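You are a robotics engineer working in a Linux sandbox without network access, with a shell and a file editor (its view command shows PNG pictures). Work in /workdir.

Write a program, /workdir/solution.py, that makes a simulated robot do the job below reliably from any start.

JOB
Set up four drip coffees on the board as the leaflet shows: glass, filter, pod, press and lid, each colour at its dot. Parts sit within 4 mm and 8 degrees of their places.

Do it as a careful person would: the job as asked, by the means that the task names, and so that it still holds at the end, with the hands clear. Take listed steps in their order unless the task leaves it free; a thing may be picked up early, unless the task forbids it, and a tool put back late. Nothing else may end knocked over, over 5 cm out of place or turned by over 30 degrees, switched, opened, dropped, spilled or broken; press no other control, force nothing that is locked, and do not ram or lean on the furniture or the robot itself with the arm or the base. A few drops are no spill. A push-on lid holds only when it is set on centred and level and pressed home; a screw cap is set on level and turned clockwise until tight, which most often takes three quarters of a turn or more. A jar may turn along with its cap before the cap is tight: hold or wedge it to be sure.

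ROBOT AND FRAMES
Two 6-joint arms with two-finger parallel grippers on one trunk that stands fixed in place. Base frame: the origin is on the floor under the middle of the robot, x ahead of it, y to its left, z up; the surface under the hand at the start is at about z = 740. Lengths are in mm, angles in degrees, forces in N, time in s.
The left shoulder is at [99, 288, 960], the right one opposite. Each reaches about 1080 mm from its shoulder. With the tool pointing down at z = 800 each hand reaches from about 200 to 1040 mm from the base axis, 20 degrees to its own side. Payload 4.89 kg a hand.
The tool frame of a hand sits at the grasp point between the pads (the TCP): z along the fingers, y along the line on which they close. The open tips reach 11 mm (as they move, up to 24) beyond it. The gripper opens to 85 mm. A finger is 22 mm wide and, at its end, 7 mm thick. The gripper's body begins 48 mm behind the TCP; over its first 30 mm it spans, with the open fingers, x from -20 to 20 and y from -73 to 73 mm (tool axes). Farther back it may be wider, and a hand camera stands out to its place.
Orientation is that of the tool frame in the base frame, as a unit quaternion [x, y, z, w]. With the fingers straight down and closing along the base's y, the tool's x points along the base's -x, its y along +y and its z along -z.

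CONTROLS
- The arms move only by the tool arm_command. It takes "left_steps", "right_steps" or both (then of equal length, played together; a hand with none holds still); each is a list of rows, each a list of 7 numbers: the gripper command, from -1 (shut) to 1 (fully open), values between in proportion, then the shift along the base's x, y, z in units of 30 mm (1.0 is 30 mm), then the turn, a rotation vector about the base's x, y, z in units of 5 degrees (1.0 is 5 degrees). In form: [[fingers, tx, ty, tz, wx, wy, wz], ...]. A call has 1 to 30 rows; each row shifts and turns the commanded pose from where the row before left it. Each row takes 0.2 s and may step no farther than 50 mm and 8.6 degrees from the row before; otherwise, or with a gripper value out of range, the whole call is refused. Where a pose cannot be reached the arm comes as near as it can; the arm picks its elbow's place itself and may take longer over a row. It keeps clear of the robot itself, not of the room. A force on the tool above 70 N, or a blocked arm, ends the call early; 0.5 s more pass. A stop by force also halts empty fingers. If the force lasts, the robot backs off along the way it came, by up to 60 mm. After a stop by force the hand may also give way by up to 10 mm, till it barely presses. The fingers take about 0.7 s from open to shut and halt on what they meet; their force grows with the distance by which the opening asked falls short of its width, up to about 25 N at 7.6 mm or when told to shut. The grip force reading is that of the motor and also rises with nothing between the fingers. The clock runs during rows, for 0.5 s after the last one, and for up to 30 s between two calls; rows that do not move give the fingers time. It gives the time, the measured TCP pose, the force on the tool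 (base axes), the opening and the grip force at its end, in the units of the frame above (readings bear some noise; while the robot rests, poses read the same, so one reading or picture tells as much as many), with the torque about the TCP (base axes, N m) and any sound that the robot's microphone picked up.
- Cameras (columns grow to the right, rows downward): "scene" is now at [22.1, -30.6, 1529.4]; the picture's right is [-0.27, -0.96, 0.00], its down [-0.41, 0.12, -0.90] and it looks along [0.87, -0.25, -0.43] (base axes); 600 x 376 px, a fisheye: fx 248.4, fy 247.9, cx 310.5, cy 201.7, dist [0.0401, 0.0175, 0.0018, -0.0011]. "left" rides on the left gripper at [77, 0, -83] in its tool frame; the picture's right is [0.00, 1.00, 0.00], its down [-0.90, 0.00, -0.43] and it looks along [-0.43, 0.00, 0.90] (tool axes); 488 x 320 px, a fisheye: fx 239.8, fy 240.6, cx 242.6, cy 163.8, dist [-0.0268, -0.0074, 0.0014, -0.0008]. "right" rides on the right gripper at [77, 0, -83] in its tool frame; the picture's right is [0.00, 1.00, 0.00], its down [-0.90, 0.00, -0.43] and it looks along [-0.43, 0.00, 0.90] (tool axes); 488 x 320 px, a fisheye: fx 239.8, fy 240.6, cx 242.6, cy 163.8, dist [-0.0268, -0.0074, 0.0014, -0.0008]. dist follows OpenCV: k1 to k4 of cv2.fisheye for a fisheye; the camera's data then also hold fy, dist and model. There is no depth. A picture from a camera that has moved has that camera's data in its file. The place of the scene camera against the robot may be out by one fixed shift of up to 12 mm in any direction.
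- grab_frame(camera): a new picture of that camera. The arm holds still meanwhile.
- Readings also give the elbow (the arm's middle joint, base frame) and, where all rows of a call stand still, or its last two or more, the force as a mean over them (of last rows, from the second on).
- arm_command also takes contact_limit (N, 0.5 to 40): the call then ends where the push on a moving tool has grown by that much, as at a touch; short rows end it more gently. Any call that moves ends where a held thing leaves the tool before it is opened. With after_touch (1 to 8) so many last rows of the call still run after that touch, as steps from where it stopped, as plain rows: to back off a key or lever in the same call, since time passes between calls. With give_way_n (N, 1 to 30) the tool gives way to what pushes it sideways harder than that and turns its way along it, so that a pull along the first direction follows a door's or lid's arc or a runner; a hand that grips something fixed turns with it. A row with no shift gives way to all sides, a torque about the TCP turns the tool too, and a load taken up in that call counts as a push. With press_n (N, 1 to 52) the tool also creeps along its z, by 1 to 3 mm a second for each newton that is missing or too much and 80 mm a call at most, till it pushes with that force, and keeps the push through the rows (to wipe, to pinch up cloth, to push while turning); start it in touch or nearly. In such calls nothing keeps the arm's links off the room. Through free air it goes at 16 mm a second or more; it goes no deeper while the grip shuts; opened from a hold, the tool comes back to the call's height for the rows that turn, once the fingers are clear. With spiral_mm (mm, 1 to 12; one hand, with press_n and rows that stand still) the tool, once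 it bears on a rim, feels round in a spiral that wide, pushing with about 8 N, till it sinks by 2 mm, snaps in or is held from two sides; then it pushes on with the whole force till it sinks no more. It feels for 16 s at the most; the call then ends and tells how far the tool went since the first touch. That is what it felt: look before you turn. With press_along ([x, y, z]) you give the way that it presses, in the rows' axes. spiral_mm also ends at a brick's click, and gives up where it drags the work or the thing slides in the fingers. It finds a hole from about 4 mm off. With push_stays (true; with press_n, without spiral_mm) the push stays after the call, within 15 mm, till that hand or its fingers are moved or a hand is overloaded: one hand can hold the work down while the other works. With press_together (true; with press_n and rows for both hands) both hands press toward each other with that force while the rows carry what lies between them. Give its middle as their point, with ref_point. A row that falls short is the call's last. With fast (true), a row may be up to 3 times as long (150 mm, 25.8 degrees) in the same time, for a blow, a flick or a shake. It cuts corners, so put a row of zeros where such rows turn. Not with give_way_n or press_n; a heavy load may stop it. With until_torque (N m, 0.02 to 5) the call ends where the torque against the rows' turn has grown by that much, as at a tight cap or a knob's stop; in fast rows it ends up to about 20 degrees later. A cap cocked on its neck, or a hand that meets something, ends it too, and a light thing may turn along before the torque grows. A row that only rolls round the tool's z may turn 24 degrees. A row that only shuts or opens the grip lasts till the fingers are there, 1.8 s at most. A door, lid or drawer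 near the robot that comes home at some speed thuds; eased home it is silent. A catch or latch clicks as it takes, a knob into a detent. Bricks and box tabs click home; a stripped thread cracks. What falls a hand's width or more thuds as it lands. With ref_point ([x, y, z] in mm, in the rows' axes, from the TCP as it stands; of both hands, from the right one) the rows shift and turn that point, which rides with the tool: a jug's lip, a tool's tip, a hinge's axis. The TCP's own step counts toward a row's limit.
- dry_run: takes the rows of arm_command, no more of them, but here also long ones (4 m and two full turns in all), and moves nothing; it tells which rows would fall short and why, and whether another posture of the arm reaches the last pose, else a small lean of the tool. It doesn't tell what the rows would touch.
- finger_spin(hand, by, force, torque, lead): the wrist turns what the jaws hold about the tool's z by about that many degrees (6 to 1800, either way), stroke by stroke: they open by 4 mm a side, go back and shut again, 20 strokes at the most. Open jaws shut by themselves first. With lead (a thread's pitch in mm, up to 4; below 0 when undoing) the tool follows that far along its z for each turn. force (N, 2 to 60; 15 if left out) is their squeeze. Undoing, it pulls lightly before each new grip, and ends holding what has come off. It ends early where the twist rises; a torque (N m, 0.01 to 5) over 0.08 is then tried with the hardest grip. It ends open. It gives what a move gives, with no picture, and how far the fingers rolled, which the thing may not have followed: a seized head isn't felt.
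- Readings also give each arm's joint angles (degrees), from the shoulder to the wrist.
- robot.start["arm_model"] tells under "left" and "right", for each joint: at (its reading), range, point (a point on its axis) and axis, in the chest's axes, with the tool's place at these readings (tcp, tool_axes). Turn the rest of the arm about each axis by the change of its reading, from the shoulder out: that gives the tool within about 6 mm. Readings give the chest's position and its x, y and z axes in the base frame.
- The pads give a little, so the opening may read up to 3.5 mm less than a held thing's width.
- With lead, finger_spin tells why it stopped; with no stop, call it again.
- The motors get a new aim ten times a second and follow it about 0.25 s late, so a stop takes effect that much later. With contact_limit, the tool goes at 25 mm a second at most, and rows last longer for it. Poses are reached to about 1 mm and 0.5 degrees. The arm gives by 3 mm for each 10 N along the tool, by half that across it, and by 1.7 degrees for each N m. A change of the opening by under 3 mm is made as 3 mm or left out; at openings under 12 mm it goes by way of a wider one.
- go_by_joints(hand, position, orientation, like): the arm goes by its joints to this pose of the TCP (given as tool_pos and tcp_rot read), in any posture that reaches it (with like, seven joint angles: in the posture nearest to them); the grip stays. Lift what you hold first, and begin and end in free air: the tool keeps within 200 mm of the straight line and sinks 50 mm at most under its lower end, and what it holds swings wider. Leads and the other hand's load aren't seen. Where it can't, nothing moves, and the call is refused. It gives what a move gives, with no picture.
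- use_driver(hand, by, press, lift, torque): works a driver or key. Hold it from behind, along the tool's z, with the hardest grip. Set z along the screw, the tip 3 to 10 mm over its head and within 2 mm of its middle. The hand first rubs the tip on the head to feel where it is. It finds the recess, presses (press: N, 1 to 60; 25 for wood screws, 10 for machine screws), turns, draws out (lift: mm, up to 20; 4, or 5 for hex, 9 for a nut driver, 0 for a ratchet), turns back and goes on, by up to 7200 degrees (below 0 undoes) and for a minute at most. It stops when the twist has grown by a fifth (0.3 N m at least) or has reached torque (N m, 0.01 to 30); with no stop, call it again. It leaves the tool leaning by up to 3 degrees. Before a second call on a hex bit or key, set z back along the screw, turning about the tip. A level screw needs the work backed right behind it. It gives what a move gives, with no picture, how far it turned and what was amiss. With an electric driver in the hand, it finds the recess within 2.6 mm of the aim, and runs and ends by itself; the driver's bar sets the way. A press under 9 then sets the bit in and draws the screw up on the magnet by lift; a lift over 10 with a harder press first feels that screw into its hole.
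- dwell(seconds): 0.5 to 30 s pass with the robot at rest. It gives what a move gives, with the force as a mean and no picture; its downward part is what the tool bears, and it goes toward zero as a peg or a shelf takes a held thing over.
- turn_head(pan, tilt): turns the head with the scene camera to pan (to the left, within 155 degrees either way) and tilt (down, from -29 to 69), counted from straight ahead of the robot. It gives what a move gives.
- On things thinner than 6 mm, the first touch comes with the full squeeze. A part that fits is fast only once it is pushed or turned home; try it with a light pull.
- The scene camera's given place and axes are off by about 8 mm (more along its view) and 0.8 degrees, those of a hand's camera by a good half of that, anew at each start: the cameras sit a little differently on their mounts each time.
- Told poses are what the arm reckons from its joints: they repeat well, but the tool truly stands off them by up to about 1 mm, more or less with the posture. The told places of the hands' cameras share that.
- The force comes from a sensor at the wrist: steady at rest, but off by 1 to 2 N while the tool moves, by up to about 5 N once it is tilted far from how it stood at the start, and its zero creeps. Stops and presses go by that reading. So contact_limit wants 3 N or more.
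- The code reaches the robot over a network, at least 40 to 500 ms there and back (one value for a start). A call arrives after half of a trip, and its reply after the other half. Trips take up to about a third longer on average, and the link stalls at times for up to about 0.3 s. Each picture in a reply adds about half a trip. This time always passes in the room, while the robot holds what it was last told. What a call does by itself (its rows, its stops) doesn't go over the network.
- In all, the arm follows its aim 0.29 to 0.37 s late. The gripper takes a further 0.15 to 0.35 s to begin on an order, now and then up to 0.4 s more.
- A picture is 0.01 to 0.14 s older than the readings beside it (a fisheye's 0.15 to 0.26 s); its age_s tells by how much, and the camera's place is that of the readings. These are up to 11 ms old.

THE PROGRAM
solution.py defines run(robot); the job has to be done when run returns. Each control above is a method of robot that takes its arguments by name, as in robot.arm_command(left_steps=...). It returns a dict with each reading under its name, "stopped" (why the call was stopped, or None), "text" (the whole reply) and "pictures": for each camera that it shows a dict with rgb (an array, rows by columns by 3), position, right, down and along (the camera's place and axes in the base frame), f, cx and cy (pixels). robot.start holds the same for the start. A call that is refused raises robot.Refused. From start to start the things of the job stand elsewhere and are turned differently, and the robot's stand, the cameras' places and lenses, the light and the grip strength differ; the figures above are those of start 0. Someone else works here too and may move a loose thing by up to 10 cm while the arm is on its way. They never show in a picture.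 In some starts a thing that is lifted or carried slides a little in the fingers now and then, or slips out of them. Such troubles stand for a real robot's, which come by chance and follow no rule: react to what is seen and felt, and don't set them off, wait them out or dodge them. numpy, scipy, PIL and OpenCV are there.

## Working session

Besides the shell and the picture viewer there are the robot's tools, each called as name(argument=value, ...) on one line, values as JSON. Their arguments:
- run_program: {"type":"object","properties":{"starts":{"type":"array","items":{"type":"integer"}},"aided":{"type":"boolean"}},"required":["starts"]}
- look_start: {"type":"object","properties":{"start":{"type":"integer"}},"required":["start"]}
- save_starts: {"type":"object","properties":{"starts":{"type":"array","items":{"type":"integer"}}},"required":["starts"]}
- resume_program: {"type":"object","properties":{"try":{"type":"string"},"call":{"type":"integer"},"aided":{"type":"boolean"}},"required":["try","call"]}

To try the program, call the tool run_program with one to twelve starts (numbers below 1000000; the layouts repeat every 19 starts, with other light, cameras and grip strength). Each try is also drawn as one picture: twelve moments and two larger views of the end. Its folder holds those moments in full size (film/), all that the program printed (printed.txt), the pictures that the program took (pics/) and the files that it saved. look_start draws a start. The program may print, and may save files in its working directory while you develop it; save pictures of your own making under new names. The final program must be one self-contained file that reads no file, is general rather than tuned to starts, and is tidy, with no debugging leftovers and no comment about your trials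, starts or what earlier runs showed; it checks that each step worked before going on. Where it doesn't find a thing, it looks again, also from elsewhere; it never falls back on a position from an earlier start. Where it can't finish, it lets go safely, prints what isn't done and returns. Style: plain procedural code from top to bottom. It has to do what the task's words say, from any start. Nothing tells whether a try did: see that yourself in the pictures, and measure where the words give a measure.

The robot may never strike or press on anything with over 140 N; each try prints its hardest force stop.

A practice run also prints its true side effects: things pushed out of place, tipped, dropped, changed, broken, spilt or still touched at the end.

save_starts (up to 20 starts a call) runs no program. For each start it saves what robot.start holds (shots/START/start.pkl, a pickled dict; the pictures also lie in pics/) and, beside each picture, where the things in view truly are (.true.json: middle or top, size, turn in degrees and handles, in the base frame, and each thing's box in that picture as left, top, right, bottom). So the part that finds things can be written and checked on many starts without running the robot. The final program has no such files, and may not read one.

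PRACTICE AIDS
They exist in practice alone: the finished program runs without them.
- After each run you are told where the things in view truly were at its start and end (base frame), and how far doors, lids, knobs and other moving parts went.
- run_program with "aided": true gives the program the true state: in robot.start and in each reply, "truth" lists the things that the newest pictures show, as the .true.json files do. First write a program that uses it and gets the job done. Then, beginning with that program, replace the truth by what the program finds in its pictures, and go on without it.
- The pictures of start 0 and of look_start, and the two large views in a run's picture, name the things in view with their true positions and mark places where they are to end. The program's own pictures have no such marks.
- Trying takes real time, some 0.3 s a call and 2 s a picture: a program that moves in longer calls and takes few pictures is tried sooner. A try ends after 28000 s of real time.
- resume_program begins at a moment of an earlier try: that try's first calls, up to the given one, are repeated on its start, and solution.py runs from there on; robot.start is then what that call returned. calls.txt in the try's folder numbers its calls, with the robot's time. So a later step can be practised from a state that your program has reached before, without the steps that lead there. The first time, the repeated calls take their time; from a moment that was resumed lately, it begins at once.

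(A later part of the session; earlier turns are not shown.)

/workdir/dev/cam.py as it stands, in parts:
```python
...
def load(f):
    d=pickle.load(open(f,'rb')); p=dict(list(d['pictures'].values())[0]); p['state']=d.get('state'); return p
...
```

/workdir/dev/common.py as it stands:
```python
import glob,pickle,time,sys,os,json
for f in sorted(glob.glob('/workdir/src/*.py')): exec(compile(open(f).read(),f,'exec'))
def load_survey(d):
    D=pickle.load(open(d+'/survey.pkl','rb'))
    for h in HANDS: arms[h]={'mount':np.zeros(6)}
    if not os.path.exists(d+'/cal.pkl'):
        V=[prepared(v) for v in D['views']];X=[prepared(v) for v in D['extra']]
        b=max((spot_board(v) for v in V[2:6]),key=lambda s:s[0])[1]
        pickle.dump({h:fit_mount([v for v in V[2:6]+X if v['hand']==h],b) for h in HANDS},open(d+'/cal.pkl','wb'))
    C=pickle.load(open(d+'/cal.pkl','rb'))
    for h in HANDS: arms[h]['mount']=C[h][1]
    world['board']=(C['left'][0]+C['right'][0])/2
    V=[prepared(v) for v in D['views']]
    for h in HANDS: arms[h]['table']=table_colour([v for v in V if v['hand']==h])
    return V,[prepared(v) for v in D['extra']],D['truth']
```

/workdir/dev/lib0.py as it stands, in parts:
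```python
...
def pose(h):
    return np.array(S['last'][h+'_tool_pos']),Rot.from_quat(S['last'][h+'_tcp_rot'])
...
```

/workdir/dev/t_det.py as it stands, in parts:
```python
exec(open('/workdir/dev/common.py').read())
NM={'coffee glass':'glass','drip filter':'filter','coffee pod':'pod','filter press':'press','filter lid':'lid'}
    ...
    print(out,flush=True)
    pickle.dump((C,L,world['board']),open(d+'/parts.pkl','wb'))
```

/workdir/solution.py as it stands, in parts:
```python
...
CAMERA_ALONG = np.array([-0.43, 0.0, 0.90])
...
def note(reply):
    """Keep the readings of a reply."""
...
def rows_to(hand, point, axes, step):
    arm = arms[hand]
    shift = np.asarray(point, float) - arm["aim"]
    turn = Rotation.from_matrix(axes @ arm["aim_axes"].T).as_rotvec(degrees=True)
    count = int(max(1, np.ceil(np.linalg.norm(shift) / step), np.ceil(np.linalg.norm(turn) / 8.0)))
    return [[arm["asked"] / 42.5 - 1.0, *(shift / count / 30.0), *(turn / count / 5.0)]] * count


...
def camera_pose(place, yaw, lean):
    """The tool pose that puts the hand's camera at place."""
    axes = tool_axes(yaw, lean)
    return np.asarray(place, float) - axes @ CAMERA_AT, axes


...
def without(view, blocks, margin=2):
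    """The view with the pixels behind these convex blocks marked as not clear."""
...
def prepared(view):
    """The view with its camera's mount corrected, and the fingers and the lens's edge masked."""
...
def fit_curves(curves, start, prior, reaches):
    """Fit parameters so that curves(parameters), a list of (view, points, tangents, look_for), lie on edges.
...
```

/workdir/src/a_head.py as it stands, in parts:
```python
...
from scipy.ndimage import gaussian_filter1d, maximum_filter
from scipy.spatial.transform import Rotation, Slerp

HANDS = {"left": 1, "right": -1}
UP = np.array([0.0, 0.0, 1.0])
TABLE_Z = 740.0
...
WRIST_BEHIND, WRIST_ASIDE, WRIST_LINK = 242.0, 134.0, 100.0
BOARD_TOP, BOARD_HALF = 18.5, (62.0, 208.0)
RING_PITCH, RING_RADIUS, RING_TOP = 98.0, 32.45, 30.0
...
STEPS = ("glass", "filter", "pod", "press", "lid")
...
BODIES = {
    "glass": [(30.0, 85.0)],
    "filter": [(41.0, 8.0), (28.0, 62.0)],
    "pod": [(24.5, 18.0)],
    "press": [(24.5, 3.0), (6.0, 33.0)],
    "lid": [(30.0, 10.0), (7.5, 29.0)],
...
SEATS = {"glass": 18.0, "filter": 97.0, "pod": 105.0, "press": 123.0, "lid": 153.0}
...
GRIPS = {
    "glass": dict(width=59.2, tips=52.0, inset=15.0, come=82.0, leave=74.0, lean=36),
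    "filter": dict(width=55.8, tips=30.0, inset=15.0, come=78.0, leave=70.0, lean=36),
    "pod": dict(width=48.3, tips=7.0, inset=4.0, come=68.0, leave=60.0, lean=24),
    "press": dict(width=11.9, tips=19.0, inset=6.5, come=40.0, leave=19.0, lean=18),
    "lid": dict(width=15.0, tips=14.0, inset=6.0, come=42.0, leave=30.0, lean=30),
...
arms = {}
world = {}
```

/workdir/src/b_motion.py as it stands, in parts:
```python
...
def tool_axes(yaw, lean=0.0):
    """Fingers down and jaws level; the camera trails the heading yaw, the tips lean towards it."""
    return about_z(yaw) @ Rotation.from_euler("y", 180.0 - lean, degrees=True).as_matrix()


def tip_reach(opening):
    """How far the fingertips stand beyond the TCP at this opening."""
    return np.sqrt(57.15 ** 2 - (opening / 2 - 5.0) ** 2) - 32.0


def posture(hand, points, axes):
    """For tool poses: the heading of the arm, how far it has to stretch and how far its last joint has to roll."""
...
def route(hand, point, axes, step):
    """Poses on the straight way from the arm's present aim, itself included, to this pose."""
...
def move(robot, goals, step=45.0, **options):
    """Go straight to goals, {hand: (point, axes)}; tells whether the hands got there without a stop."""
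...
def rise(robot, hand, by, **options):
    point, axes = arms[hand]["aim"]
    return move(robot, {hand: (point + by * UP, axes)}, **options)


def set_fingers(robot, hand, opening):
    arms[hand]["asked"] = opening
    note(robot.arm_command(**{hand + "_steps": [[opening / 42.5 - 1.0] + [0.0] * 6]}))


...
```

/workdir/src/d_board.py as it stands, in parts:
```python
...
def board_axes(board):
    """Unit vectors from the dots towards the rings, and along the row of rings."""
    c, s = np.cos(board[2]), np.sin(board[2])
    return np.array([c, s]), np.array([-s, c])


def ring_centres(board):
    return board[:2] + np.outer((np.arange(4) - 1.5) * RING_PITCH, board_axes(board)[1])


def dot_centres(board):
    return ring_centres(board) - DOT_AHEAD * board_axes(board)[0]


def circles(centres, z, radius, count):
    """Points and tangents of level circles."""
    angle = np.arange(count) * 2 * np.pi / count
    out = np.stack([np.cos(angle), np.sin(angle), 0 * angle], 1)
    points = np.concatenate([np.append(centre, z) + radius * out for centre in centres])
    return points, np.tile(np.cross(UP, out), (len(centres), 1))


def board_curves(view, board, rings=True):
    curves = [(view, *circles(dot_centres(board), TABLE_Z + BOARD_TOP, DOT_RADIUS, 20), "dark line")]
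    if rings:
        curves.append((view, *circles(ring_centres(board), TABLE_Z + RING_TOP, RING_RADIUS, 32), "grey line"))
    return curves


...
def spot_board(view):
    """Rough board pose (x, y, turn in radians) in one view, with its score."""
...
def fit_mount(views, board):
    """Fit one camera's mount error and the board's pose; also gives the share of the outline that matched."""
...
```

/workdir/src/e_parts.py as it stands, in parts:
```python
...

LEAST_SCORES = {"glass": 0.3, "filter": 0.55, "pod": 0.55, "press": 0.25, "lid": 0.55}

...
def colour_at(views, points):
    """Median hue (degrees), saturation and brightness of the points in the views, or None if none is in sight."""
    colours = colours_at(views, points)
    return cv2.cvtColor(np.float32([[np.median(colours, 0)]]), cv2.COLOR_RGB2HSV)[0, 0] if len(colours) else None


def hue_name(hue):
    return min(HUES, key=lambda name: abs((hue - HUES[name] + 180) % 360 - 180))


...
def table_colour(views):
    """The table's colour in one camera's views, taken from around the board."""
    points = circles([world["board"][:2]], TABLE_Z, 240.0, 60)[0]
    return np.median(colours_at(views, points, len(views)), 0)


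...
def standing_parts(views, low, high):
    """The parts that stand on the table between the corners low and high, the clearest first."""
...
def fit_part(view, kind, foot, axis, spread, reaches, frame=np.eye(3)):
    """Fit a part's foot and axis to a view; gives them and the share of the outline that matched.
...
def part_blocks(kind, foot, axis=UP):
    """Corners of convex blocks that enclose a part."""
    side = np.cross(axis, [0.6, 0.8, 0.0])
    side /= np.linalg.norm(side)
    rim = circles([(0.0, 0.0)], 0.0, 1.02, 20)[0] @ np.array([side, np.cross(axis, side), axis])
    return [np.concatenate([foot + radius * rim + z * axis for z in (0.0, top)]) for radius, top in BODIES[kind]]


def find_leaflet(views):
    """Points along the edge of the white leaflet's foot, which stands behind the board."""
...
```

```bash
cd /workdir; sed -i 's/"press": 0.25/"press": 0.35/' src/e_parts.py
cat > src/f_plan.py <<'EOF'


# ---------------------------------------------------------------- choosing hands and poses

def obstacles(but=()):
    """All that stands on the table, but these parts, as upright cylinders (x, y, radius, top)."""
    board = world["board"]
    ahead, along = board_axes(board)
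    things = [(*centre, RING_RADIUS + 3.0, TABLE_Z + RING_TOP) for centre in ring_centres(board)]
    things += [(*(board[:2] + a * ahead + b * along), 30.0, TABLE_Z + BOARD_TOP)
               for a in (-36.0, 36.0) for b in np.linspace(-182.0, 182.0, 13)]
    things += [(x + back + 15.0, y, 20.0, TABLE_Z + 2.0 * back + 30.0)
               for x, y in world["leaflet"] for back in (0.0, 30.0, 60.0, 95.0)]
    for part in world["loose"] + world["strays"] + sum(world["stacks"], []):
        if not any(part is other for other in but):
            things += [(*part["foot"][:2], radius, part["foot"][2] + top) for radius, top in BODIES[part["kind"]]]
    return np.array(things)


def hand_spheres(opening):
    """Spheres (x, y, z, radius) that enclose the hand and the wrist, in the tool's frame."""
    face, tip = opening / 2, tip_reach(opening)
    finger = [(-6.5, face + 3.5, tip - 4, 5.5), (6.5, face + 3.5, tip - 4, 5.5), (0, face + 5, tip - 17, 12),
              (0, face + 7, tip - 34, 13), (0, face + 15, tip - 54, 18), (0, max(face + 9, 42), -66, 23)]
    body = [(0, 0, -85, 40), (0, 0, -130, 42), (0, 0, -185, 46), (0, 0, -WRIST_BEHIND, 60),
            (77, 0, -95, 26), (50, 0, -95, 24), (-45, 0, -90, 23)]
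    return np.array([(x, side * y, z, radius) for x, y, z, radius in finger for side in (-1, 1)] + body, float)


def gaps(spheres, points, axes, things):
    """For tool poses, spheres and obstacles: the level gaps between them, and the heights of the spheres over them."""
    centres = (points[:, None] + spheres[:, :3] @ axes.transpose(0, 2, 1))[:, :, None]
    level = np.hypot(centres[..., 0] - things[:, 0], centres[..., 1] - things[:, 1]) - things[:, 2]
    return level, centres[..., 2] - things[:, 3]


def clearance(opening, points, axes, things):
    """For tool poses: the least distance between the hand and the obstacles."""
    spheres = hand_spheres(opening)
    things = things[np.hypot(*(things[:, :2] - points[0, :2]).T) < 300.0]
    level, above = gaps(spheres, points, axes, things)
    distance = np.where((level > 0) & (above > 0), np.hypot(level, above), np.maximum(level, above))
    return (distance - spheres[:, 3:]).min((1, 2), initial=100.0)


def hold_point(kind, foot, axes):
    """Where the TCP is when a tool with these axes holds an upright part whose foot is here."""
    grip, down = GRIPS[kind], axes[..., 2]
    height = grip["tips"] - grip["inset"] * down[..., 2:] + 11.0 * abs(axes[..., 2:, 0])
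    return foot + height * UP - (tip_reach(grip["width"]) - grip["inset"]) * down


def best_hold(hand, kind, foot, lean, opening, things):
    """The cost and the yaw of the best way to hold a part here at this lean; the cost is infinite if there is none."""
    yaws = np.arange(-180.0, 180.0, 7.5)
    axes = tool_axes(yaws[:, None], lean)
    points = hold_point(kind, foot, axes)
    _, stretch, roll = posture(hand, points, axes)
    raised = posture(hand, points + (TABLE_Z + 215.0 - foot[2]) * UP, axes)[1]
    stretch, room = np.maximum(stretch, raised), clearance(opening, points, axes, things)
    cost = 0.05 * np.maximum(22.0 - room, 0) ** 2 + 0.003 * np.maximum(stretch - 760.0, 0) ** 2 + 0.01 * abs(roll)
    cost[(room < 3.0) | (stretch > 806.0) | (abs(roll) > 166.0)] = np.inf
    return cost.min(), yaws[cost.argmin()]


def best_carries(parts, goals):
    """For each part and each goal, a foot and what lies under it, the cheapest way to carry it there."""
    kind = parts[0]["kind"]
    grip = GRIPS[kind]
    ends = [(p["foot"], grip["come"], obstacles([p] + p.get("under", []))) for p in parts]
    ends += [(foot, grip["leave"], obstacles(under)) for foot, under in goals]
    carries = [[{"cost": np.inf} for _ in goals] for _ in parts]
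    for hand, lean in itertools.product(HANDS, range(-grip["lean"], grip["lean"] + 1, 6)):
        holds = [best_hold(hand, kind, foot, lean, opening, things) for foot, opening, things in ends]
        for (i, (take_cost, take_yaw)), (j, (put_cost, put_yaw)) in itertools.product(
                enumerate(holds[:len(parts)]), enumerate(holds[len(parts):])):
            cost = (take_cost + put_cost + 10.0 * (lean / grip["lean"]) ** 2 + (lean < 0)
                    + 0.004 * np.linalg.norm(parts[i]["foot"] - goals[j][0]))
            if cost < carries[i][j]["cost"]:
                carries[i][j] = {"cost": cost, "hand": hand, "part": parts[i],
                                 "take": tool_axes(take_yaw, lean), "put": tool_axes(put_yaw, lean)}
    return carries


def seat(kind, slot):
    """Where the foot of a part of this kind belongs at this ring."""
    return np.append(ring_centres(world["board"])[slot], TABLE_Z + SEATS[kind])


def next_carry(kind, slots):
    """Pair the loose parts of a kind with the slots, and give the pair to do now: the hardest that can be done."""
    parts = [part for part in world["loose"] if part["kind"] == kind]
    if not parts:
        return None
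    carries = best_carries(parts, [(seat(kind, slot), world["stacks"][slot]) for slot in slots])
    costs = np.array([[min(carry["cost"], 1e3) if part["colour"] in ("plain", world["colours"][slot]) else 1e4
                       for carry, slot in zip(row, slots)] for row, part in zip(carries, parts)])
    pairs = [(i, j) for i, j in zip(*linear_sum_assignment(costs)) if costs[i, j] < 1e3]
    if not pairs:
        return None
    i, j = max(pairs, key=lambda pair: costs[pair])
    return dict(carries[i][j], slot=slots[j])


def travel_height(hand, point, axes, load):
    """The height of the TCP at which the hand and its load pass over everything on the way to this pose."""
    points, frames = route(hand, point, axes, 20.0)
    points[:, 2] = 0.0
    spheres = hand_spheres(arms[hand]["opening"])
    if load:
        radius = BODIES[load["kind"]][0][0]
        spheres = np.vstack([spheres, [*(load["foot"] + radius * load["axis"]), radius]])
    anywhere = [0.0, 0.0, 1e4, TABLE_Z + BODIES["glass"][-1][1]]
    level, above = gaps(spheres, points, frames, np.vstack([obstacles(), anywhere]))
    return (spheres[:, 3:] - above)[level < spheres[:, 3:] + 15.0].max() + 22.0


def travel(robot, hand, point, axes, load=None):
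    """Rise as far as needed, cross over and come down to this pose; tells whether the hand got there."""
    height = travel_height(hand, point, axes, load)
    start, start_axes = arms[hand]["aim"]
    if start[2] < height - 2.0 and not move(robot, {hand: (np.append(start[:2], height), start_axes)}, step=30.0):
        return False
    if point[2] < height - 2.0 and not move(robot, {hand: (np.append(point[:2], height), axes)}):
        return False
    return move(robot, {hand: (point, axes)})
EOF
sed -i 's/from scipy.spatial.transform import Rotation, Slerp/from scipy.optimize import linear_sum_assignment\nfrom scipy.spatial.transform import Rotation, Slerp/' src/a_head.py
cat > dev/t_plan.py <<'EOF'
exec(open('/workdir/dev/common.py').read())
def yl(a): return int(round(np.degrees(np.arctan2(-a[0,1],a[1,1])))),int(round(np.degrees(np.arcsin(-a[2,0]))))
for d in sys.argv[1:]:
    C,L,b=pickle.load(open(d+'/parts.pkl','rb'))
    world.update(board=b,leaflet=L,loose=sum([[c for c in C if c['kind']==k][:4] for k in STEPS],[]),strays=[],stacks=[[],[],[],[]],colours=['blue','green','yellow','red'])
    out='%s %d,%d'%(d[-3:],b[0],b[1]);t=time.time()
    for k in STEPS:
        out+=' |'
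        while slots:=[s for s in range(4) if len(world['stacks'][s])==STEPS.index(k)]:
            c=next_carry(k,slots)
            if not c:
                out+=' FAIL%s%s'%(slots,[tuple(int(x) for x in p['foot'][:2]) for p in world['loose'] if p['kind']==k])
                for s in slots: world['stacks'][s].append(dict(kind=k,foot=seat(k,s)))
                world['loose']=[p for p in world['loose'] if p['kind']!=k]
                break
            out+=' %s%d:%d(%.0f)'%(c['hand'][0],c['slot'],yl(c['take'])[1],c['cost'])
            world['loose']=[p for p in world['loose'] if p is not c['part']]
            world['stacks'][c['slot']].append(dict(c['part'],foot=seat(k,c['slot'])))
    print(out,'%.0fs'%(time.time()-t))
EOF
python3 dev/t_plan.py runs/006_start9[5-9] runs/006_start10[0-4]
```

```text
t95 752,49 | r0:18(5) l3:18(5) r1:12(2) l2:6(1) | r3:24(6) l0:12(3) r1:0(2) l2:0(1) | l1:0(2) r0:0(2) l2:0(2) l3:0(2) | l3:0(1) l2:0(1) r1:0(1) r0:0(1) | r0:24(13) r3:18(7) l1:12(5) r2:6(3) 6s
t96 803,0 | r0:24(6) l2:18(3) r1:12(3) l3:12(3) | l0:24(7) r3:24(6) r1:6(2) l2:6(2) | r1:6(3) l2:0(2) r0:0(2) l3:0(1) | l2:0(1) r1:0(1) l3:0(1) r0:0(1) | r0:30(16) l1:18(14) r3:18(8) r2:12(3) 6s
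t97 702,50 | r0:12(3) l2:6(1) l3:0(1) r1:6(1) | r3:12(4) l0:0(2) r1:0(2) l2:0(1) | l0:0(2) l3:0(2) l2:0(2) l1:0(1) | r0:0(1) l2:0(1) l3:0(1) r1:0(1) | r3:12(4) r0:12(3) r2:0(2) l1:6(1) 6s
t98 703,-99 | r1:18(4) l2:12(3) r0:6(2) l3:0(1) | l0:18(7) r1:0(2) r3:0(2) l2:0(1) | r0:0(2) r1:0(2) l2:0(2) r3:0(1) | l2:0(1) r1:0(1) r0:0(1) l3:0(1) | r3:0(2) r2:0(2) r1:0(1) r0:6(1) 3s
t99 653,0 | l2:12(2) l3:0(2) r0:0(1) r1:0(1) | l0:0(3) r3:0(2) r1:0(2) l2:0(1) | l2:0(2) l1:0(2) l0:0(2) r3:0(1) | l3:0(1) r0:0(1) l1:0(1) l2:0(1) | r3:0(3) r2:0(2) l1:0(1) r0:0(1) 4s
100 653,-100 | r1:18(5) l2:12(3) r0:0(1) l3:0(1) | l0:12(5) r1:0(2) r3:0(2) l2:0(1) | r0:0(2) l3:0(2) l2:0(2) l1:0(1) | r2:0(1) r3:0(1) r1:0(1) r0:0(1) | r3:0(2) l1:6(2) r2:0(2) r0:6(2) 4s
101 653,-49 | r1:12(3) l3:0(1) r0:0(1) l2:0(1) | l0:6(3) r3:0(2) r1:0(2) l2:0(1) | r0:0(2) l2:0(2) l1:0(1) r3:0(1) | l2:0(1) l3:0(1) r1:0(1) r0:0(1) | r3:0(2) r2:0(2) l1:0(1) r0:0(1) 6s
102 652,-49 | r0:0(2) l3:0(1) r1:0(1) l2:0(1) | l0:6(3) r3:0(2) r1:0(2) l2:0(1) | l1:0(2) l2:0(2) r0:0(2) r3:0(1) | r0:0(1) r3:0(1) r1:0(1) r2:0(1) | r3:0(2) r2:0(2) r1:6(1) r0:0(1) 7s
103 652,0 | r0:0(1) r1:0(1) l3:0(1) l2:0(1) | l0:0(2) r3:0(2) r1:0(2) l2:0(1) | l0:0(2) l1:0(2) r2:0(1) r3:0(1) | l3:0(1) r2:0(1) r0:0(1) l1:0(1) | r3:0(2) r2:0(2) r1:6(2) r0:0(1) 4s
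104 753,-49 | l2:12(3) l3:12(3) r1:12(2) r0:0(1) | l0:18(7) r3:12(3) r1:0(2) l2:0(1) | r0:6(3) l3:0(2) l2:0(2) r1:0(1) | r2:0(1) l3:0(1) r0:0(1) r1:0(1) | l1:18(8) r0:12(4) r3:6(3) r2:0(2) 6s
```

```bash
cd /workdir; cat >> src/d_board.py <<'EOF'


def fit_board(views, board):
    """Fit the board's pose to calibrated views; also gives the share of the outline that matched."""
    def curves(v):
        return [curve for view in views for curve in board_curves(view, v)]

    values, hits, in_view = fit_curves(curves, board, lambda v: (v - board) / (4.0, 4.0, 0.002), (4, 3, 2))
    return values, hits / max(in_view, 40)
EOF
cat > src/g_job.py <<'EOF'


# ---------------------------------------------------------------- looking over the table

def park(robot, hand):
    point = np.array([380.0, 520.0 * HANDS[hand], TABLE_Z + 300.0])
    return np.linalg.norm(arms[hand]["at"] - point) < 6.0 or travel(robot, hand, point, tool_axes(0.0))


def look_from(robot, x, y, lean):
    """A view by each hand, from places that mirror each other."""
    move(robot, {hand: camera_pose((x, y * side, TABLE_Z + 315.0), 0.0, lean) for hand, side in HANDS.items()})
    return [look(robot, hand) for hand in HANDS]


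def find_board(robot):
    """Find the board and calibrate both cameras on it; gives the views taken, or None."""
    views, score = [], 0.0
    for x, y in ((500.0, 170.0), (660.0, 170.0), (580.0, 330.0), (720.0, 150.0), (400.0, 150.0)):
        views += look_from(robot, x, y, 0.0)
        score, board = max([spot_board(view) for view in views[-2:]] + ([(score, board)] if score else []),
                           key=lambda spot: spot[0])
        if score > 0.72 and len(views) > 2:
            break
    if score < 0.55:
        return None
    world["board"], boards = board, []
    ahead, along = board_axes(board)
    for hand, side in HANDS.items():
        park(robot, other(hand))
        for yaw in (-100.0 * side, 50.0 * side):
            target = np.append(board[:2] + 50.0 * side * along - 25.0 * ahead, TABLE_Z + 190.0)
            travel(robot, hand, *camera_pose(target - 100.0 * tool_axes(yaw) @ CAMERA_ALONG, yaw, 0.0))
            views.append(look(robot, hand))
        own = [view for view in views if view["hand"] == hand]
        fitted, arms[hand]["mount"], share = fit_mount(own, board)
        if share < 0.5:
            return None
        boards.append(fitted)
    world["board"] = np.mean(boards, 0)
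    views = [prepared(view) for view in views]
    for hand in HANDS:
        arms[hand]["table"] = table_colour([view for view in views if view["hand"] == hand])
    hues = [colour_at(views, circles([dot], TABLE_Z + BOARD_TOP, 4.0, 12)[0])[0] for dot in dot_centres(world["board"])]
    world["colours"] = min(itertools.permutations(HUES), key=lambda names: sum(map(hue_gap, hues, names)))
    return views


def survey(robot, views=()):
    """Look over the whole table and list the parts that are still loose."""
    views, far = list(views), min(780.0, world["board"][0] + 70.0)
    for hand in HANDS:
        park(robot, hand)
    places = [(500.0, 460.0, -5.0), (660.0, 460.0, 0.0), (far, 460.0, 12.0), (far, 170.0, 12.0)]
    for place in places + ([] if views else [(660.0, 170.0, 0.0), (500.0, 170.0, -5.0)]):
        views += look_from(robot, *place)
    if not len(world["leaflet"]):
        world["leaflet"] = find_leaflet(views)
    placed = sum(world["stacks"], [])
    world["loose"], world["strays"] = [], []
    for part in standing_parts(views, (380.0, -750.0), (1150.0, 750.0)):
        alike = sum((p["kind"], p["colour"]) == (part["kind"], part["colour"]) for p in world["loose"] + placed)
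        if alike < (4 if part["colour"] == "plain" else 1):
            world["loose"].append(part)


# ---------------------------------------------------------------- taking and putting

def other(hand):
    return "left" if hand == "right" else "right"


def holds(hand, kind):
    return abs(arms[hand]["opening"] - GRIPS[kind]["width"]) < 4.0


def take(robot, hand, part, axes):
    """Check that the part is still there, and grip it; gives how it lies in the tool's frame, or None."""
    kind, arm = part["kind"], arms[hand]
    arm["asked"] = GRIPS[kind]["come"]
    if not travel(robot, hand, hold_point(kind, part["foot"], axes) + 75.0 * UP, axes):
        return None
    view = look(robot, hand)
    foot, _, share = fit_part(view, kind, part["foot"], UP, (5, 5, 0, 0, 0, 0), (7, 4, 3, 2))
    if share < 0.3 or np.linalg.norm(foot - part["foot"]) > 8.0:
        return None
    part["foot"] = foot
    point = hold_point(kind, foot, axes)
    move(robot, {hand: (point + 50.0 * UP, axes)})
    if not move(robot, {hand: (point, axes)}, step=5.0, contact_limit=6.0):
        return None
    set_fingers(robot, hand, 0.0)
    if not holds(hand, kind):
        set_fingers(robot, hand, GRIPS[kind]["come"])
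        return None
    world["loose"] = [p for p in world["loose"] if p is not part]
    return {"kind": kind, "foot": (foot - arm["at"]) @ arm["axes"] * (1, 0, 1), "axis": UP @ arm["axes"] * (1, 0, 1)}


def load_pose(hand, load):
    """The held part's foot and axis in the base frame."""
    arm = arms[hand]
    return arm["at"] + arm["axes"] @ load["foot"], arm["axes"] @ load["axis"]


def refit_load(view, load):
    """Measure again how the part lies between the fingers; tells whether it was seen there."""
    axes = view["axes"]
    foot, axis, share = fit_part(view, load["kind"], *load_pose(view["hand"], load), (4, 1, 4, 0, 5, 0),
                                 (14, 10, 6, 4, 3), axes)
    if share > 0.4:
        load["foot"], load["axis"] = (foot - view["tool"]) @ axes, axis @ axes
    return share > 0.4


def find_target(view, load, slot):
    """Where the held part has to go, as this view shows it; None if that place isn't recognised."""
    kind, stack = load["kind"], world["stacks"][slot]
    view = without(view, part_blocks(kind, *load_pose(view["hand"], load)), 4)
    if len(stack) >= 2:
        foot, _, share = fit_part(view, "filter", stack[1]["foot"], UP, (3, 3, 0, 0, 0, 0), (6, 4, 3, 2))
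        return foot[:2] if share > 0.4 else None
    filters = [p for p in sum(world["stacks"], []) if p["kind"] == "filter"]
    board, share = fit_board([without(view, [b for p in filters for b in part_blocks("filter", p["foot"])])], world["board"])
    return ring_centres(board)[slot] if share > 0.3 else None


def lower(robot, hand, load, axes, place, entry, rest):
    """Bring the load upright over a place and down till it touches; gives the height of its foot, or None."""
    tilt = np.cross(axes @ load["axis"], UP)
    axes = Rotation.from_rotvec(tilt).as_matrix() @ axes
    point = np.append(place, entry + 8.0) - axes @ load["foot"]
    if not travel(robot, hand, point, axes, load):
        return None
    point = point + np.append(place - load_pose(hand, load)[0][:2], 0.0)
    move(robot, {hand: (point - 3.0 * UP, axes)})
    move(robot, {hand: (point - (entry + 12.0 - rest) * UP, axes)}, step=2.0, contact_limit=4.0)
    return load_pose(hand, load)[0][2] if holds(hand, load["kind"]) else None


def let_go(robot, hand, kind):
    if kind == "pod":
        rise(robot, hand, 1.5)
    set_fingers(robot, hand, GRIPS[kind]["leave"])
    rise(robot, hand, 70.0, step=20.0)


def put(robot, hand, part, load, axes, slot):
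    """Carry the held part to its ring and set it in; tells whether it went home."""
    kind = part["kind"]
    entry = TABLE_Z + ENTRIES[kind]
    rest = entry - GRIPS[kind]["tips"] if kind == "pod" else TABLE_Z + SEATS[kind]
    for _ in range(4):
        point = np.append(ring_centres(world["board"])[slot], entry) - axes @ load["foot"]
        back = max(travel_height(hand, point, axes, load) - point[2], 45.0) / axes[2, 2]
        if not travel(robot, hand, point + back * axes[:, 2], axes, load) or not holds(hand, kind):
            return False
        view = look(robot, hand)
        refit_load(view, load)
        place = find_target(view, load, slot)
        if place is None:
            return False
        height = lower(robot, hand, load, axes, place, entry, rest)
        if height is None:
            return False
        if height < rest + 3.0:
            let_go(robot, hand, kind)
            part["foot"] = np.append(place, TABLE_Z + SEATS[kind])
            world["stacks"][slot].append(part)
            set_fingers(robot, hand, 85.0)
            look(robot, hand)
            return True
    return False


# ---------------------------------------------------------------- the job

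def open_slots(kind):
    return [slot for slot, stack in enumerate(world["stacks"]) if len(stack) == STEPS.index(kind)]


def do_step(robot, kind):
    """Put a part of this kind at every ring; tells whether that worked."""
    for _ in range(10):
        if not open_slots(kind):
            break
        carry = next_carry(kind, open_slots(kind))
        if carry:
            hand = carry["hand"]
            park(robot, other(hand))
            load = take(robot, hand, carry["part"], carry["take"])
            if load and put(robot, hand, carry["part"], load, carry["put"], carry["slot"]):
                continue
            if load and holds(hand, kind):
                return False
            arms[hand]["asked"] = 85.0
        survey(robot)
    return not open_slots(kind)


def run(robot):
    world.update(board=np.zeros(3), leaflet=[], loose=[], strays=[], stacks=[[], [], [], []])
    arms.update({hand: {"mount": np.zeros(6), "asked": 85.0} for hand in HANDS})
    note(robot.start)
    for arm in arms.values():
        arm["aim"] = arm["at"], arm["axes"]
    views = find_board(robot)
    if views is None:
        print("Not done: the board was not found.")
        return
    survey(robot, views)
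    for kind in STEPS:
        if not do_step(robot, kind):
            print("Not done: the step '%s' and those after it." % kind)
            return
    for hand in HANDS:
        park(robot, hand)
EOF
python3 - <<'EOF'
s=open('/workdir/src/e_parts.py').read()
s=s.replace('''def hue_name(hue):
    return min(HUES, key=lambda name: abs((hue - HUES[name] + 180) % 360 - 180))''','''def hue_gap(hue, name):
    return abs((hue - HUES[name] + 180) % 360 - 180)


def hue_name(hue):
    return min(HUES, key=lambda name: hue_gap(hue, name))''')
open('/workdir/src/e_parts.py','w').write(s)
EOF
cat > dev/tracer.py <<'EOF'


# ================= dev tracer (not part of the final program)
import copy as _copy, pickle as _pickle, time as _time, traceback as _tb
_log = open('log.txt', 'w', buffering=1)
_st = {'n': 0, 'clock': 0.0, 'truth': None, 'depth': 0, 'v': 0}
_NM = {'coffee glass': 'glass', 'drip filter': 'filter', 'coffee pod': 'pod', 'filter press': 'press', 'filter lid': 'lid'}

def _fmt(x):
    if isinstance(x, np.ndarray):
        if x.shape == (3, 3):
            return 'yl(%.0f,%.1f)' % (np.degrees(np.arctan2(-x[0, 1], x[1, 1])), np.degrees(np.arcsin(-x[2, 0])))
        if x.size > 8: return 'arr%s' % (x.shape,)
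        return '[' + ','.join(('%.1f' if abs(x).max() > 1.5 else '%.3f') % v for v in x.ravel()) + ']'
    if isinstance(x, (float, np.floating)): return '%.2f' % x
    if isinstance(x, dict):
        if 'rgb' in x: return 'view%d' % x.get('id', -1)
        return '{' + ' '.join('%s:%s' % (k, _fmt(v)) for k, v in x.items()) + '}'
    if isinstance(x, (list, tuple)): return '(' + ' '.join(_fmt(v) for v in x) + ')'
    if isinstance(x, _Robot): return ''
    return str(x)

class _Robot:
    def __init__(self, r): self.r, self.start, self.Refused = r, r.start, r.Refused
    def __getattr__(self, name):
        def call(**kw):
            rep = getattr(self.r, name)(**kw)
            _st['n'] += 1
            _st['clock'] = rep.get('clock', _st['clock'])
            if name == 'grab_frame':
                _st['truth'] = rep.get('truth')
            else:
                hs = [h for h in HANDS if h + '_steps' in kw]
                snd = [l for l in rep['text'].split('\n') if 'sound' in l.lower() or 'heard' in l.lower()]
                _log.write('%s  #%d t%.0f %s %s%s%s\n' % (' ' * _st['depth'], _st['n'], _st['clock'], ' '.join(
                    '%s n%d at%s o%.1f F%s' % (h[0], len(kw[h + '_steps']), _fmt(np.array(rep[h + '_tool_pos'])), rep[h + '_opening'], _fmt(np.array(rep[h + '_wrist_force']) + 0.0)) for h in hs),
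                    'G ' if 'contact_limit' in kw else '', ('STOP ' + str(rep['stopped'])) if rep['stopped'] else '', ' '.join(snd)))
                if rep['stopped'] and 'as much as was asked' not in rep['stopped']:
                    open('texts.txt', 'a').write('#%d\n%s\n' % (_st['n'], rep['text']))
            return rep
        return call

def _wrap(name, before=False):
    f = globals()[name]
    def g(*a, **k):
        if before: _log.write('%s> %s %s\n' % (' ' * _st['depth'], name, _fmt(a)))
        args = _fmt(a)
        _st['depth'] += 1
        try: r = f(*a, **k)
        finally: _st['depth'] -= 1
        _log.write('%s%s %s -> %s\n' % (' ' * _st['depth'], name, '' if before else args, _fmt(r)))
        return r
    globals()[name] = g

_look = look
def look(robot, hand):
    v = _look(robot, hand)
    v['id'] = _st['n']
    import inspect
    fr = [f for f in inspect.stack()[1:6] if f.function not in ('g', '<listcomp>')][0]
    loc = {k: x for k, x in fr.frame.f_locals.items() if k in ('part', 'load', 'slot', 'kind', 'axes')}
    _pickle.dump(dict(view={k: x for k, x in v.items() if k not in ('log', 'clear')}, truth=_st['truth'], world=world, arms=arms, caller=fr.function, loc=loc), open('v%04d.pkl' % _st['n'], 'wb'))
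    near = [t for t in (_st['truth'] or []) if np.linalg.norm(np.array(t['centre'][:2]) - v['tool'][:2]) < 60]
    _log.write('%slook view%d %s %s\n' % (' ' * _st['depth'], _st['n'], fr.function, ' '.join('%s%s%s' % (_NM.get(t['name'], t['name']), [int(c) for c in t['centre']], ('tilt%s' % t['tilt']) if t.get('tilt') else '') for t in near)))
    return v

for _n in ('fit_part', 'fit_board', 'fit_mount', 'next_carry', 'standing_parts', 'find_target', 'lower'):
    if _n in globals(): _wrap(_n)
for _n in ('take', 'put', 'survey'):
    _wrap(_n, True)
_run = run
def run(robot):
    t = _time.process_time()
    try: _run(_Robot(robot))
    except Exception:
        _log.write(_tb.format_exc()); print(_tb.format_exc()[-600:])
    _log.write('END clock %.0f cpu %.0f stacks %s\n' % (_st['clock'], _time.process_time() - t, [len(s) for s in world['stacks']]))
EOF
cat > dev/build.sh <<'EOF'
#!/bin/bash
cd /workdir; cat src/*.py > solution.py
if [ "$1" != final ]; then cat dev/tracer.py >> solution.py; fi
python3 -m py_compile solution.py && wc -l solution.py
EOF
chmod +x dev/build.sh; dev/build.sh
cat > /tmp/t.py <<'EOF'
exec(open('/workdir/dev/common.py').read())
D=pickle.load(open('runs/006_start97/survey.pkl','rb'))
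for h in HANDS: arms[h]={'mount':np.zeros(6)}
V=[prepared(v) for v in D['views']];X=[prepared(v) for v in D['extra']]
print([spot_board(v) for v in V[2:6]])
b=max((spot_board(v) for v in V[2:6]),key=lambda s:s[0])[1]
for h in HANDS: print(fit_mount([v for v in V[2:6]+X if v['hand']==h],b), pickle.load(open('runs/006_start97/cal.pkl','rb'))[h])
V,X,T=load_survey('runs/006_start97')
print(fit_board([X[0]],world['board']+[1,1,0]),world['board'])
C,L,b=pickle.load(open('runs/006_start97/parts.pkl','rb'))
for c in C[::3]:
    v=min(V,key=lambda v:np.linalg.norm(v['origin']+[60,0,0]-c['foot']))
    print(c['kind'],c['foot'],fit_part(v,c['kind'],c['foot'],UP,(5,5,0,0,0,0),(7,4,3,2)))
arms['left'].update(aim=(np.array([600,400,1000.]),tool_axes(0)),asked=85)
print(np.round(rows_to('left',np.array([700,100,1000.]),tool_axes(-120,10),45),2))
print(posture('left',np.array([617.5,446.3,1016.8]),tool_axes(0)),posture('right',np.array([600.6,-104.8,986.6]),tool_axes(30)))
EOF
python3 /tmp/t.py
```

```text
1052 solution.py
[(np.float32(0.78456026), array([697.39998779,  55.        ,   0.        ])), (np.float32(0.7367995), array([699.19997559,  44.70001221,   0.        ])), (np.float32(0.8374963), array([699.80001221,  55.20001221,   0.        ])), (np.float32(0.7574355), array([702.00002441,  44.29998779,   0.        ]))]
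(array([ 7.03090205e+02,  5.09221345e+01, -1.88185437e-04]), array([-8.23115805e-01,  3.07850022e+00, -1.49510010e+00, -5.56257016e-03,
       -4.11888332e-03, -3.40359079e-05]), 0.9986789960369881) (array([ 7.03108335e+02,  5.09611623e+01, -1.08525163e-04]), array([-8.38772962e-01,  3.10815232e+00, -1.40862877e+00, -5.38560797e-03,
       -4.04004107e-03, -8.53404669e-05]), np.float64(15.0))
(array([7.02591589e+02, 5.04582675e+01, 7.62433208e-04]), array([ 2.60671249e+00,  1.33396076e+00, -2.03309410e+00, -2.47910120e-03,
        3.82947060e-03,  4.70584961e-03]), 0.9906040268456375) (array([7.02613338e+02, 5.04516980e+01, 5.03806371e-04]), array([ 2.68753883e+00,  1.39318858e+00, -2.00024428e+00, -2.22183153e-03,
        3.49178704e-03,  4.68822262e-03]), np.float64(14.55))
(array([7.03075749e+02, 5.10412219e+01, 2.11630188e-04]), 1.0) [7.02860837e+02 5.07064301e+01 1.97640604e-04]
lid [860. 128. 740.] (array([860.55553099, 127.58371619, 740.        ]), array([0., 0., 1.]), 0.9913793103448276)
filter [698. 442. 740.] (array([697.65456621, 442.79368148, 740.        ]), array([0., 0., 1.]), 0.9019607843137255)
filter [ 728. -406.  740.] (array([ 726.76727916, -406.18265045,  740.        ]), array([0., 0., 1.]), 0.7323232323232324)
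pod [582. 498. 740.] (array([581.70923788, 497.02242782, 740.        ]), array([0., 0., 1.]), 0.9122807017543859)
glass [876. 302. 740.] (array([876.18687008, 302.20990933, 740.        ]), array([0., 0., 1.]), 1.0)
glass [ 924. -290.  740.] (array([ 924.86821771, -290.83095896,  740.        ]), array([0., 0., 1.]), 0.9947916666666666)
press [560. 128. 740.] (array([560.30205176, 126.81100626, 740.        ]), array([0., 0., 1.]), 0.8255813953488372)
[[ 1.    0.2  -0.59  0.   -0.01 -0.12 -1.41]
 [ 1.    0.2  -0.59  0.   -0.02 -0.12 -1.41]
 [ 1.    0.2  -0.59  0.   -0.04 -0.11 -1.41]
 [ 1.    0.2  -0.59  0.   -0.05 -0.11 -1.41]
 [ 1.    0.2  -0.59  0.   -0.06 -0.1  -1.41]
 [ 1.    0.2  -0.59  0.   -0.07 -0.09 -1.41]
 [ 1.    0.2  -0.59  0.   -0.08 -0.08 -1.41]
 [ 1.    0.2  -0.59  0.   -0.09 -0.07 -1.41]
 [ 1.    0.2  -0.59  0.   -0.1  -0.06 -1.41]
 [ 1.    0.2  -0.59  0.   -0.11 -0.05 -1.41]
 [ 1.    0.2  -0.59  0.   -0.11 -0.03 -1.41]
 [ 1.    0.2  -0.59  0.   -0.12 -0.02 -1.41]
 [ 1.    0.2  -0.59  0.   -0.12 -0.   -1.41]
 [ 1.    0.2  -0.59  0.   -0.12  0.01 -1.41]
 [ 1.    0.2  -0.59  0.   -0.11  0.03 -1.41]
 [ 1.    0.2  -0.59  0.   -0.11  0.04 -1.41]
 [ 1.    0.2  -0.59  0.   -0.11  0.05 -1.41]]
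(np.float64(16.592874219221915), np.float64(533.3520021760123), np.float64(-16.592874219221915)) (np.float64(17.879901399016394), np.float64(577.5262811594), np.float64(12.1200986009836))
```

run_program(starts=[105,106,107,108], aided=true)

```text
start 105: the program ran to its end; ended at 118 s after 63 calls; force stops 0; side effects: phin glass3 is still touched; picture: runs/007_start105/film.png
truly, at the start (base frame, mm): coffee glass middle [883.0, 281.0, 783.0], turned 170.0 degrees; drip filter middle [726.0, -243.0, 771.0], turned -180.0 degrees; coffee pod middle [644.0, 460.0, 749.0], turned 53.0 degrees; filter press middle [617.0, 107.0, 756.0], turned -166.0 degrees; filter lid middle [615.0, -358.0, 754.0], turned -83.0 degrees; coffee glass middle [863.0, -178.0, 783.0], turned 55.0 degrees; drip filter middle [783.0, 368.0, 771.0], turned 173.0 degrees; coffee pod middle [557.0, 398.0, 749.0], turned -166.0 degrees; filter press middle [587.0, 31.0, 756.0], turned -102.0 degrees; filter lid middle [614.0, -263.0, 754.0], turned -103.0 degrees; coffee glass middle [969.0, 448.0, 783.0], turned 165.0 degrees; drip filter middle [773.0, -357.0, 771.0], turned -59.0 degrees; coffee pod middle [618.0, 318.0, 749.0], turned 173.0 degrees; filter press middle [623.0, -61.0, 756.0], turned 18.0 degrees; filter lid middle [892.0, 123.0, 754.0], turned -92.0 degrees; coffee glass middle [900.0, -289.0, 783.0], turned 142.0 degrees
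truly, at the end (base frame, mm): coffee glass middle [883.0, 281.0, 783.0], turned 170.0 degrees; drip filter middle [726.0, -243.0, 771.0], turned -180.0 degrees; coffee pod middle [644.0, 460.0, 749.0], turned 53.0 degrees; filter press middle [617.0, 107.0, 756.0], turned -166.0 degrees; filter lid middle [615.0, -358.0, 754.0], turned -83.0 degrees; coffee glass middle [863.0, -178.0, 783.0], turned 55.0 degrees; drip filter middle [783.0, 368.0, 771.0], turned 173.0 degrees; coffee pod middle [557.0, 398.0, 749.0], turned -166.0 degrees; filter press middle [587.0, 31.0, 756.0], turned -102.0 degrees; filter lid middle [614.0, -263.0, 754.0], turned -103.0 degrees; coffee glass middle [752.0, 197.0, 802.0], turned 147.0 degrees; drip filter middle [773.0, -357.0, 771.0], turned -59.0 degrees; coffee pod middle [618.0, 318.0, 749.0], turned 173.0 degrees; filter press middle [623.0, -61.0, 756.0], turned 18.0 degrees; filter lid middle [892.0, 123.0, 754.0], turned -92.0 degrees; coffee glass middle [900.0, -289.0, 783.0], turned 142.0 degrees
Not done: the step 'glass' and those after it.

start 106: the program ran to its end; ended at 147 s after 85 calls; force stops 0; side effects: phin glass3 is still touched; picture: runs/007_start106/film.png
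truly, at the start (base frame, mm): coffee glass middle [769.0, 114.0, 783.0], turned 22.0 degrees; drip filter middle [571.0, -391.0, 771.0], turned -83.0 degrees; coffee pod middle [617.0, 431.0, 749.0], turned -55.0 degrees; filter press middle [475.0, -29.0, 756.0], turned 84.0 degrees; filter lid middle [537.0, -512.0, 754.0], turned -4.0 degrees; coffee glass middle [841.0, -287.0, 783.0], turned 86.0 degrees; drip filter middle [606.0, 175.0, 771.0], turned -91.0 degrees; coffee pod middle [572.0, 318.0, 749.0], turned -30.0 degrees; filter press middle [467.0, -140.0, 756.0], turned -93.0 degrees; filter lid middle [476.0, -380.0, 754.0], turned 174.0 degrees; coffee glass middle [745.0, 406.0, 783.0], turned 44.0 degrees; drip filter middle [690.0, -393.0, 771.0], turned -87.0 degrees; coffee pod middle [488.0, 242.0, 749.0], turned 167.0 degrees; filter press middle [486.0, -216.0, 756.0], turned -142.0 degrees; filter lid middle [785.0, -20.0, 754.0], turned 86.0 degrees; coffee glass middle [861.0, -465.0, 783.0], turned 124.0 degrees
truly, at the end (base frame, mm): coffee glass middle [769.0, 114.0, 783.0], turned 22.0 degrees; drip filter middle [571.0, -391.0, 771.0], turned -83.0 degrees; coffee pod middle [617.0, 431.0, 749.0], turned -55.0 degrees; filter press middle [475.0, -29.0, 756.0], turned 84.0 degrees; filter lid middle [537.0, -512.0, 754.0], turned -4.0 degrees; coffee glass middle [841.0, -287.0, 783.0], turned 86.0 degrees; drip filter middle [606.0, 175.0, 771.0], turned -91.0 degrees; coffee pod middle [572.0, 318.0, 749.0], turned -30.0 degrees; filter press middle [467.0, -140.0, 756.0], turned -93.0 degrees; filter lid middle [476.0, -380.0, 754.0], turned 174.0 degrees; coffee glass middle [656.0, 45.0, 802.0], turned 10.0 degrees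; drip filter middle [690.0, -393.0, 771.0], turned -87.0 degrees; coffee pod middle [488.0, 242.0, 749.0], turned 167.0 degrees; filter press middle [486.0, -216.0, 756.0], turned -142.0 degrees; filter lid middle [785.0, -20.0, 754.0], turned 86.0 degrees; coffee glass middle [861.0, -465.0, 783.0], turned 124.0 degrees
Not done: the step 'glass' and those after it.

start 107: the program ran to its end; ended at 123 s after 63 calls; force stops 0; side effects: phin glass3 is still touched; picture: runs/007_start107/film.png
truly, at the start (base frame, mm): coffee glass middle [833.0, 244.0, 783.0], turned 162.0 degrees; drip filter middle [687.0, -274.0, 771.0], turned -81.0 degrees; coffee pod middle [516.0, 409.0, 749.0], turned -1.0 degrees; filter press middle [505.0, 49.0, 756.0], turned -67.0 degrees; filter lid middle [546.0, -529.0, 754.0], turned 6.0 degrees; coffee glass middle [811.0, -262.0, 783.0], turned -66.0 degrees; drip filter middle [702.0, 307.0, 771.0], turned -89.0 degrees; coffee pod middle [584.0, 317.0, 749.0], turned 147.0 degrees; filter press middle [520.0, -40.0, 756.0], turned -27.0 degrees; filter lid middle [566.0, -277.0, 754.0], turned 41.0 degrees; coffee glass middle [875.0, 336.0, 783.0], turned -173.0 degrees; drip filter middle [624.0, -383.0, 771.0], turned -96.0 degrees; coffee pod middle [500.0, 273.0, 749.0], turned -97.0 degrees; filter press middle [469.0, -127.0, 756.0], turned -83.0 degrees; filter lid middle [784.0, 43.0, 754.0], turned -32.0 degrees; coffee glass middle [746.0, -486.0, 783.0], turned 143.0 degrees
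truly, at the end (base frame, mm): coffee glass middle [833.0, 244.0, 783.0], turned 162.0 degrees; drip filter middle [687.0, -274.0, 771.0], turned -81.0 degrees; coffee pod middle [516.0, 409.0, 749.0], turned -1.0 degrees; filter press middle [505.0, 49.0, 756.0], turned -67.0 degrees; filter lid middle [546.0, -529.0, 754.0], turned 6.0 degrees; coffee glass middle [811.0, -262.0, 783.0], turned -66.0 degrees; drip filter middle [702.0, 307.0, 771.0], turned -89.0 degrees; coffee pod middle [584.0, 317.0, 749.0], turned 147.0 degrees; filter press middle [520.0, -40.0, 756.0], turned -27.0 degrees; filter lid middle [566.0, -277.0, 754.0], turned 41.0 degrees; coffee glass middle [655.0, 146.0, 801.0], turned 165.0 degrees; drip filter middle [624.0, -383.0, 771.0], turned -96.0 degrees; coffee pod middle [500.0, 273.0, 749.0], turned -97.0 degrees; filter press middle [469.0, -127.0, 756.0], turned -83.0 degrees; filter lid middle [784.0, 43.0, 754.0], turned -32.0 degrees; coffee glass middle [746.0, -486.0, 783.0], turned 143.0 degrees
Not done: the step 'glass' and those after it.

start 108: the program ran to its end; ended at 109 s after 64 calls; force stops 0; side effects: phin glass3 is still touched; picture: runs/007_start108/film.png
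truly, at the start (base frame, mm): coffee glass middle [776.0, 351.0, 783.0], turned -12.0 degrees; drip filter middle [614.0, -252.0, 771.0], turned -62.0 degrees; coffee pod middle [475.0, 439.0, 749.0], turned -105.0 degrees; filter press middle [507.0, 88.0, 756.0], turned -84.0 degrees; filter lid middle [515.0, -367.0, 754.0], turned -169.0 degrees; coffee glass middle [831.0, -232.0, 783.0], turned -155.0 degrees; drip filter middle [653.0, 353.0, 771.0], turned -100.0 degrees; coffee pod middle [555.0, 369.0, 749.0], turned -96.0 degrees; filter press middle [516.0, 16.0, 756.0], turned -86.0 degrees; filter lid middle [492.0, -274.0, 754.0], turned -64.0 degrees; coffee glass middle [866.0, 415.0, 783.0], turned 115.0 degrees; drip filter middle [691.0, -394.0, 771.0], turned -140.0 degrees; coffee pod middle [486.0, 270.0, 749.0], turned -128.0 degrees; filter press middle [479.0, -86.0, 756.0], turned -88.0 degrees; filter lid middle [791.0, 109.0, 754.0], turned -2.0 degrees; coffee glass middle [828.0, -331.0, 783.0], turned -25.0 degrees
truly, at the end (base frame, mm): coffee glass middle [776.0, 351.0, 783.0], turned -12.0 degrees; drip filter middle [614.0, -252.0, 771.0], turned -62.0 degrees; coffee pod middle [475.0, 439.0, 749.0], turned -105.0 degrees; filter press middle [507.0, 88.0, 756.0], turned -84.0 degrees; filter lid middle [515.0, -367.0, 754.0], turned -169.0 degrees; coffee glass middle [831.0, -232.0, 783.0], turned -155.0 degrees; drip filter middle [653.0, 353.0, 771.0], turned -100.0 degrees; coffee pod middle [555.0, 369.0, 749.0], turned -96.0 degrees; filter press middle [516.0, 16.0, 756.0], turned -86.0 degrees; filter lid middle [492.0, -274.0, 754.0], turned -64.0 degrees; coffee glass middle [654.0, 99.0, 801.0], turned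 92.0 degrees; drip filter middle [691.0, -394.0, 771.0], turned -140.0 degrees; coffee pod middle [486.0, 270.0, 749.0], turned -128.0 degrees; filter press middle [479.0, -86.0, 756.0], turned -88.0 degrees; filter lid middle [791.0, 109.0, 754.0], turned -2.0 degrees; coffee glass middle [828.0, -331.0, 783.0], turned -25.0 degrees
Not done: the step 'glass' and those after it.
```

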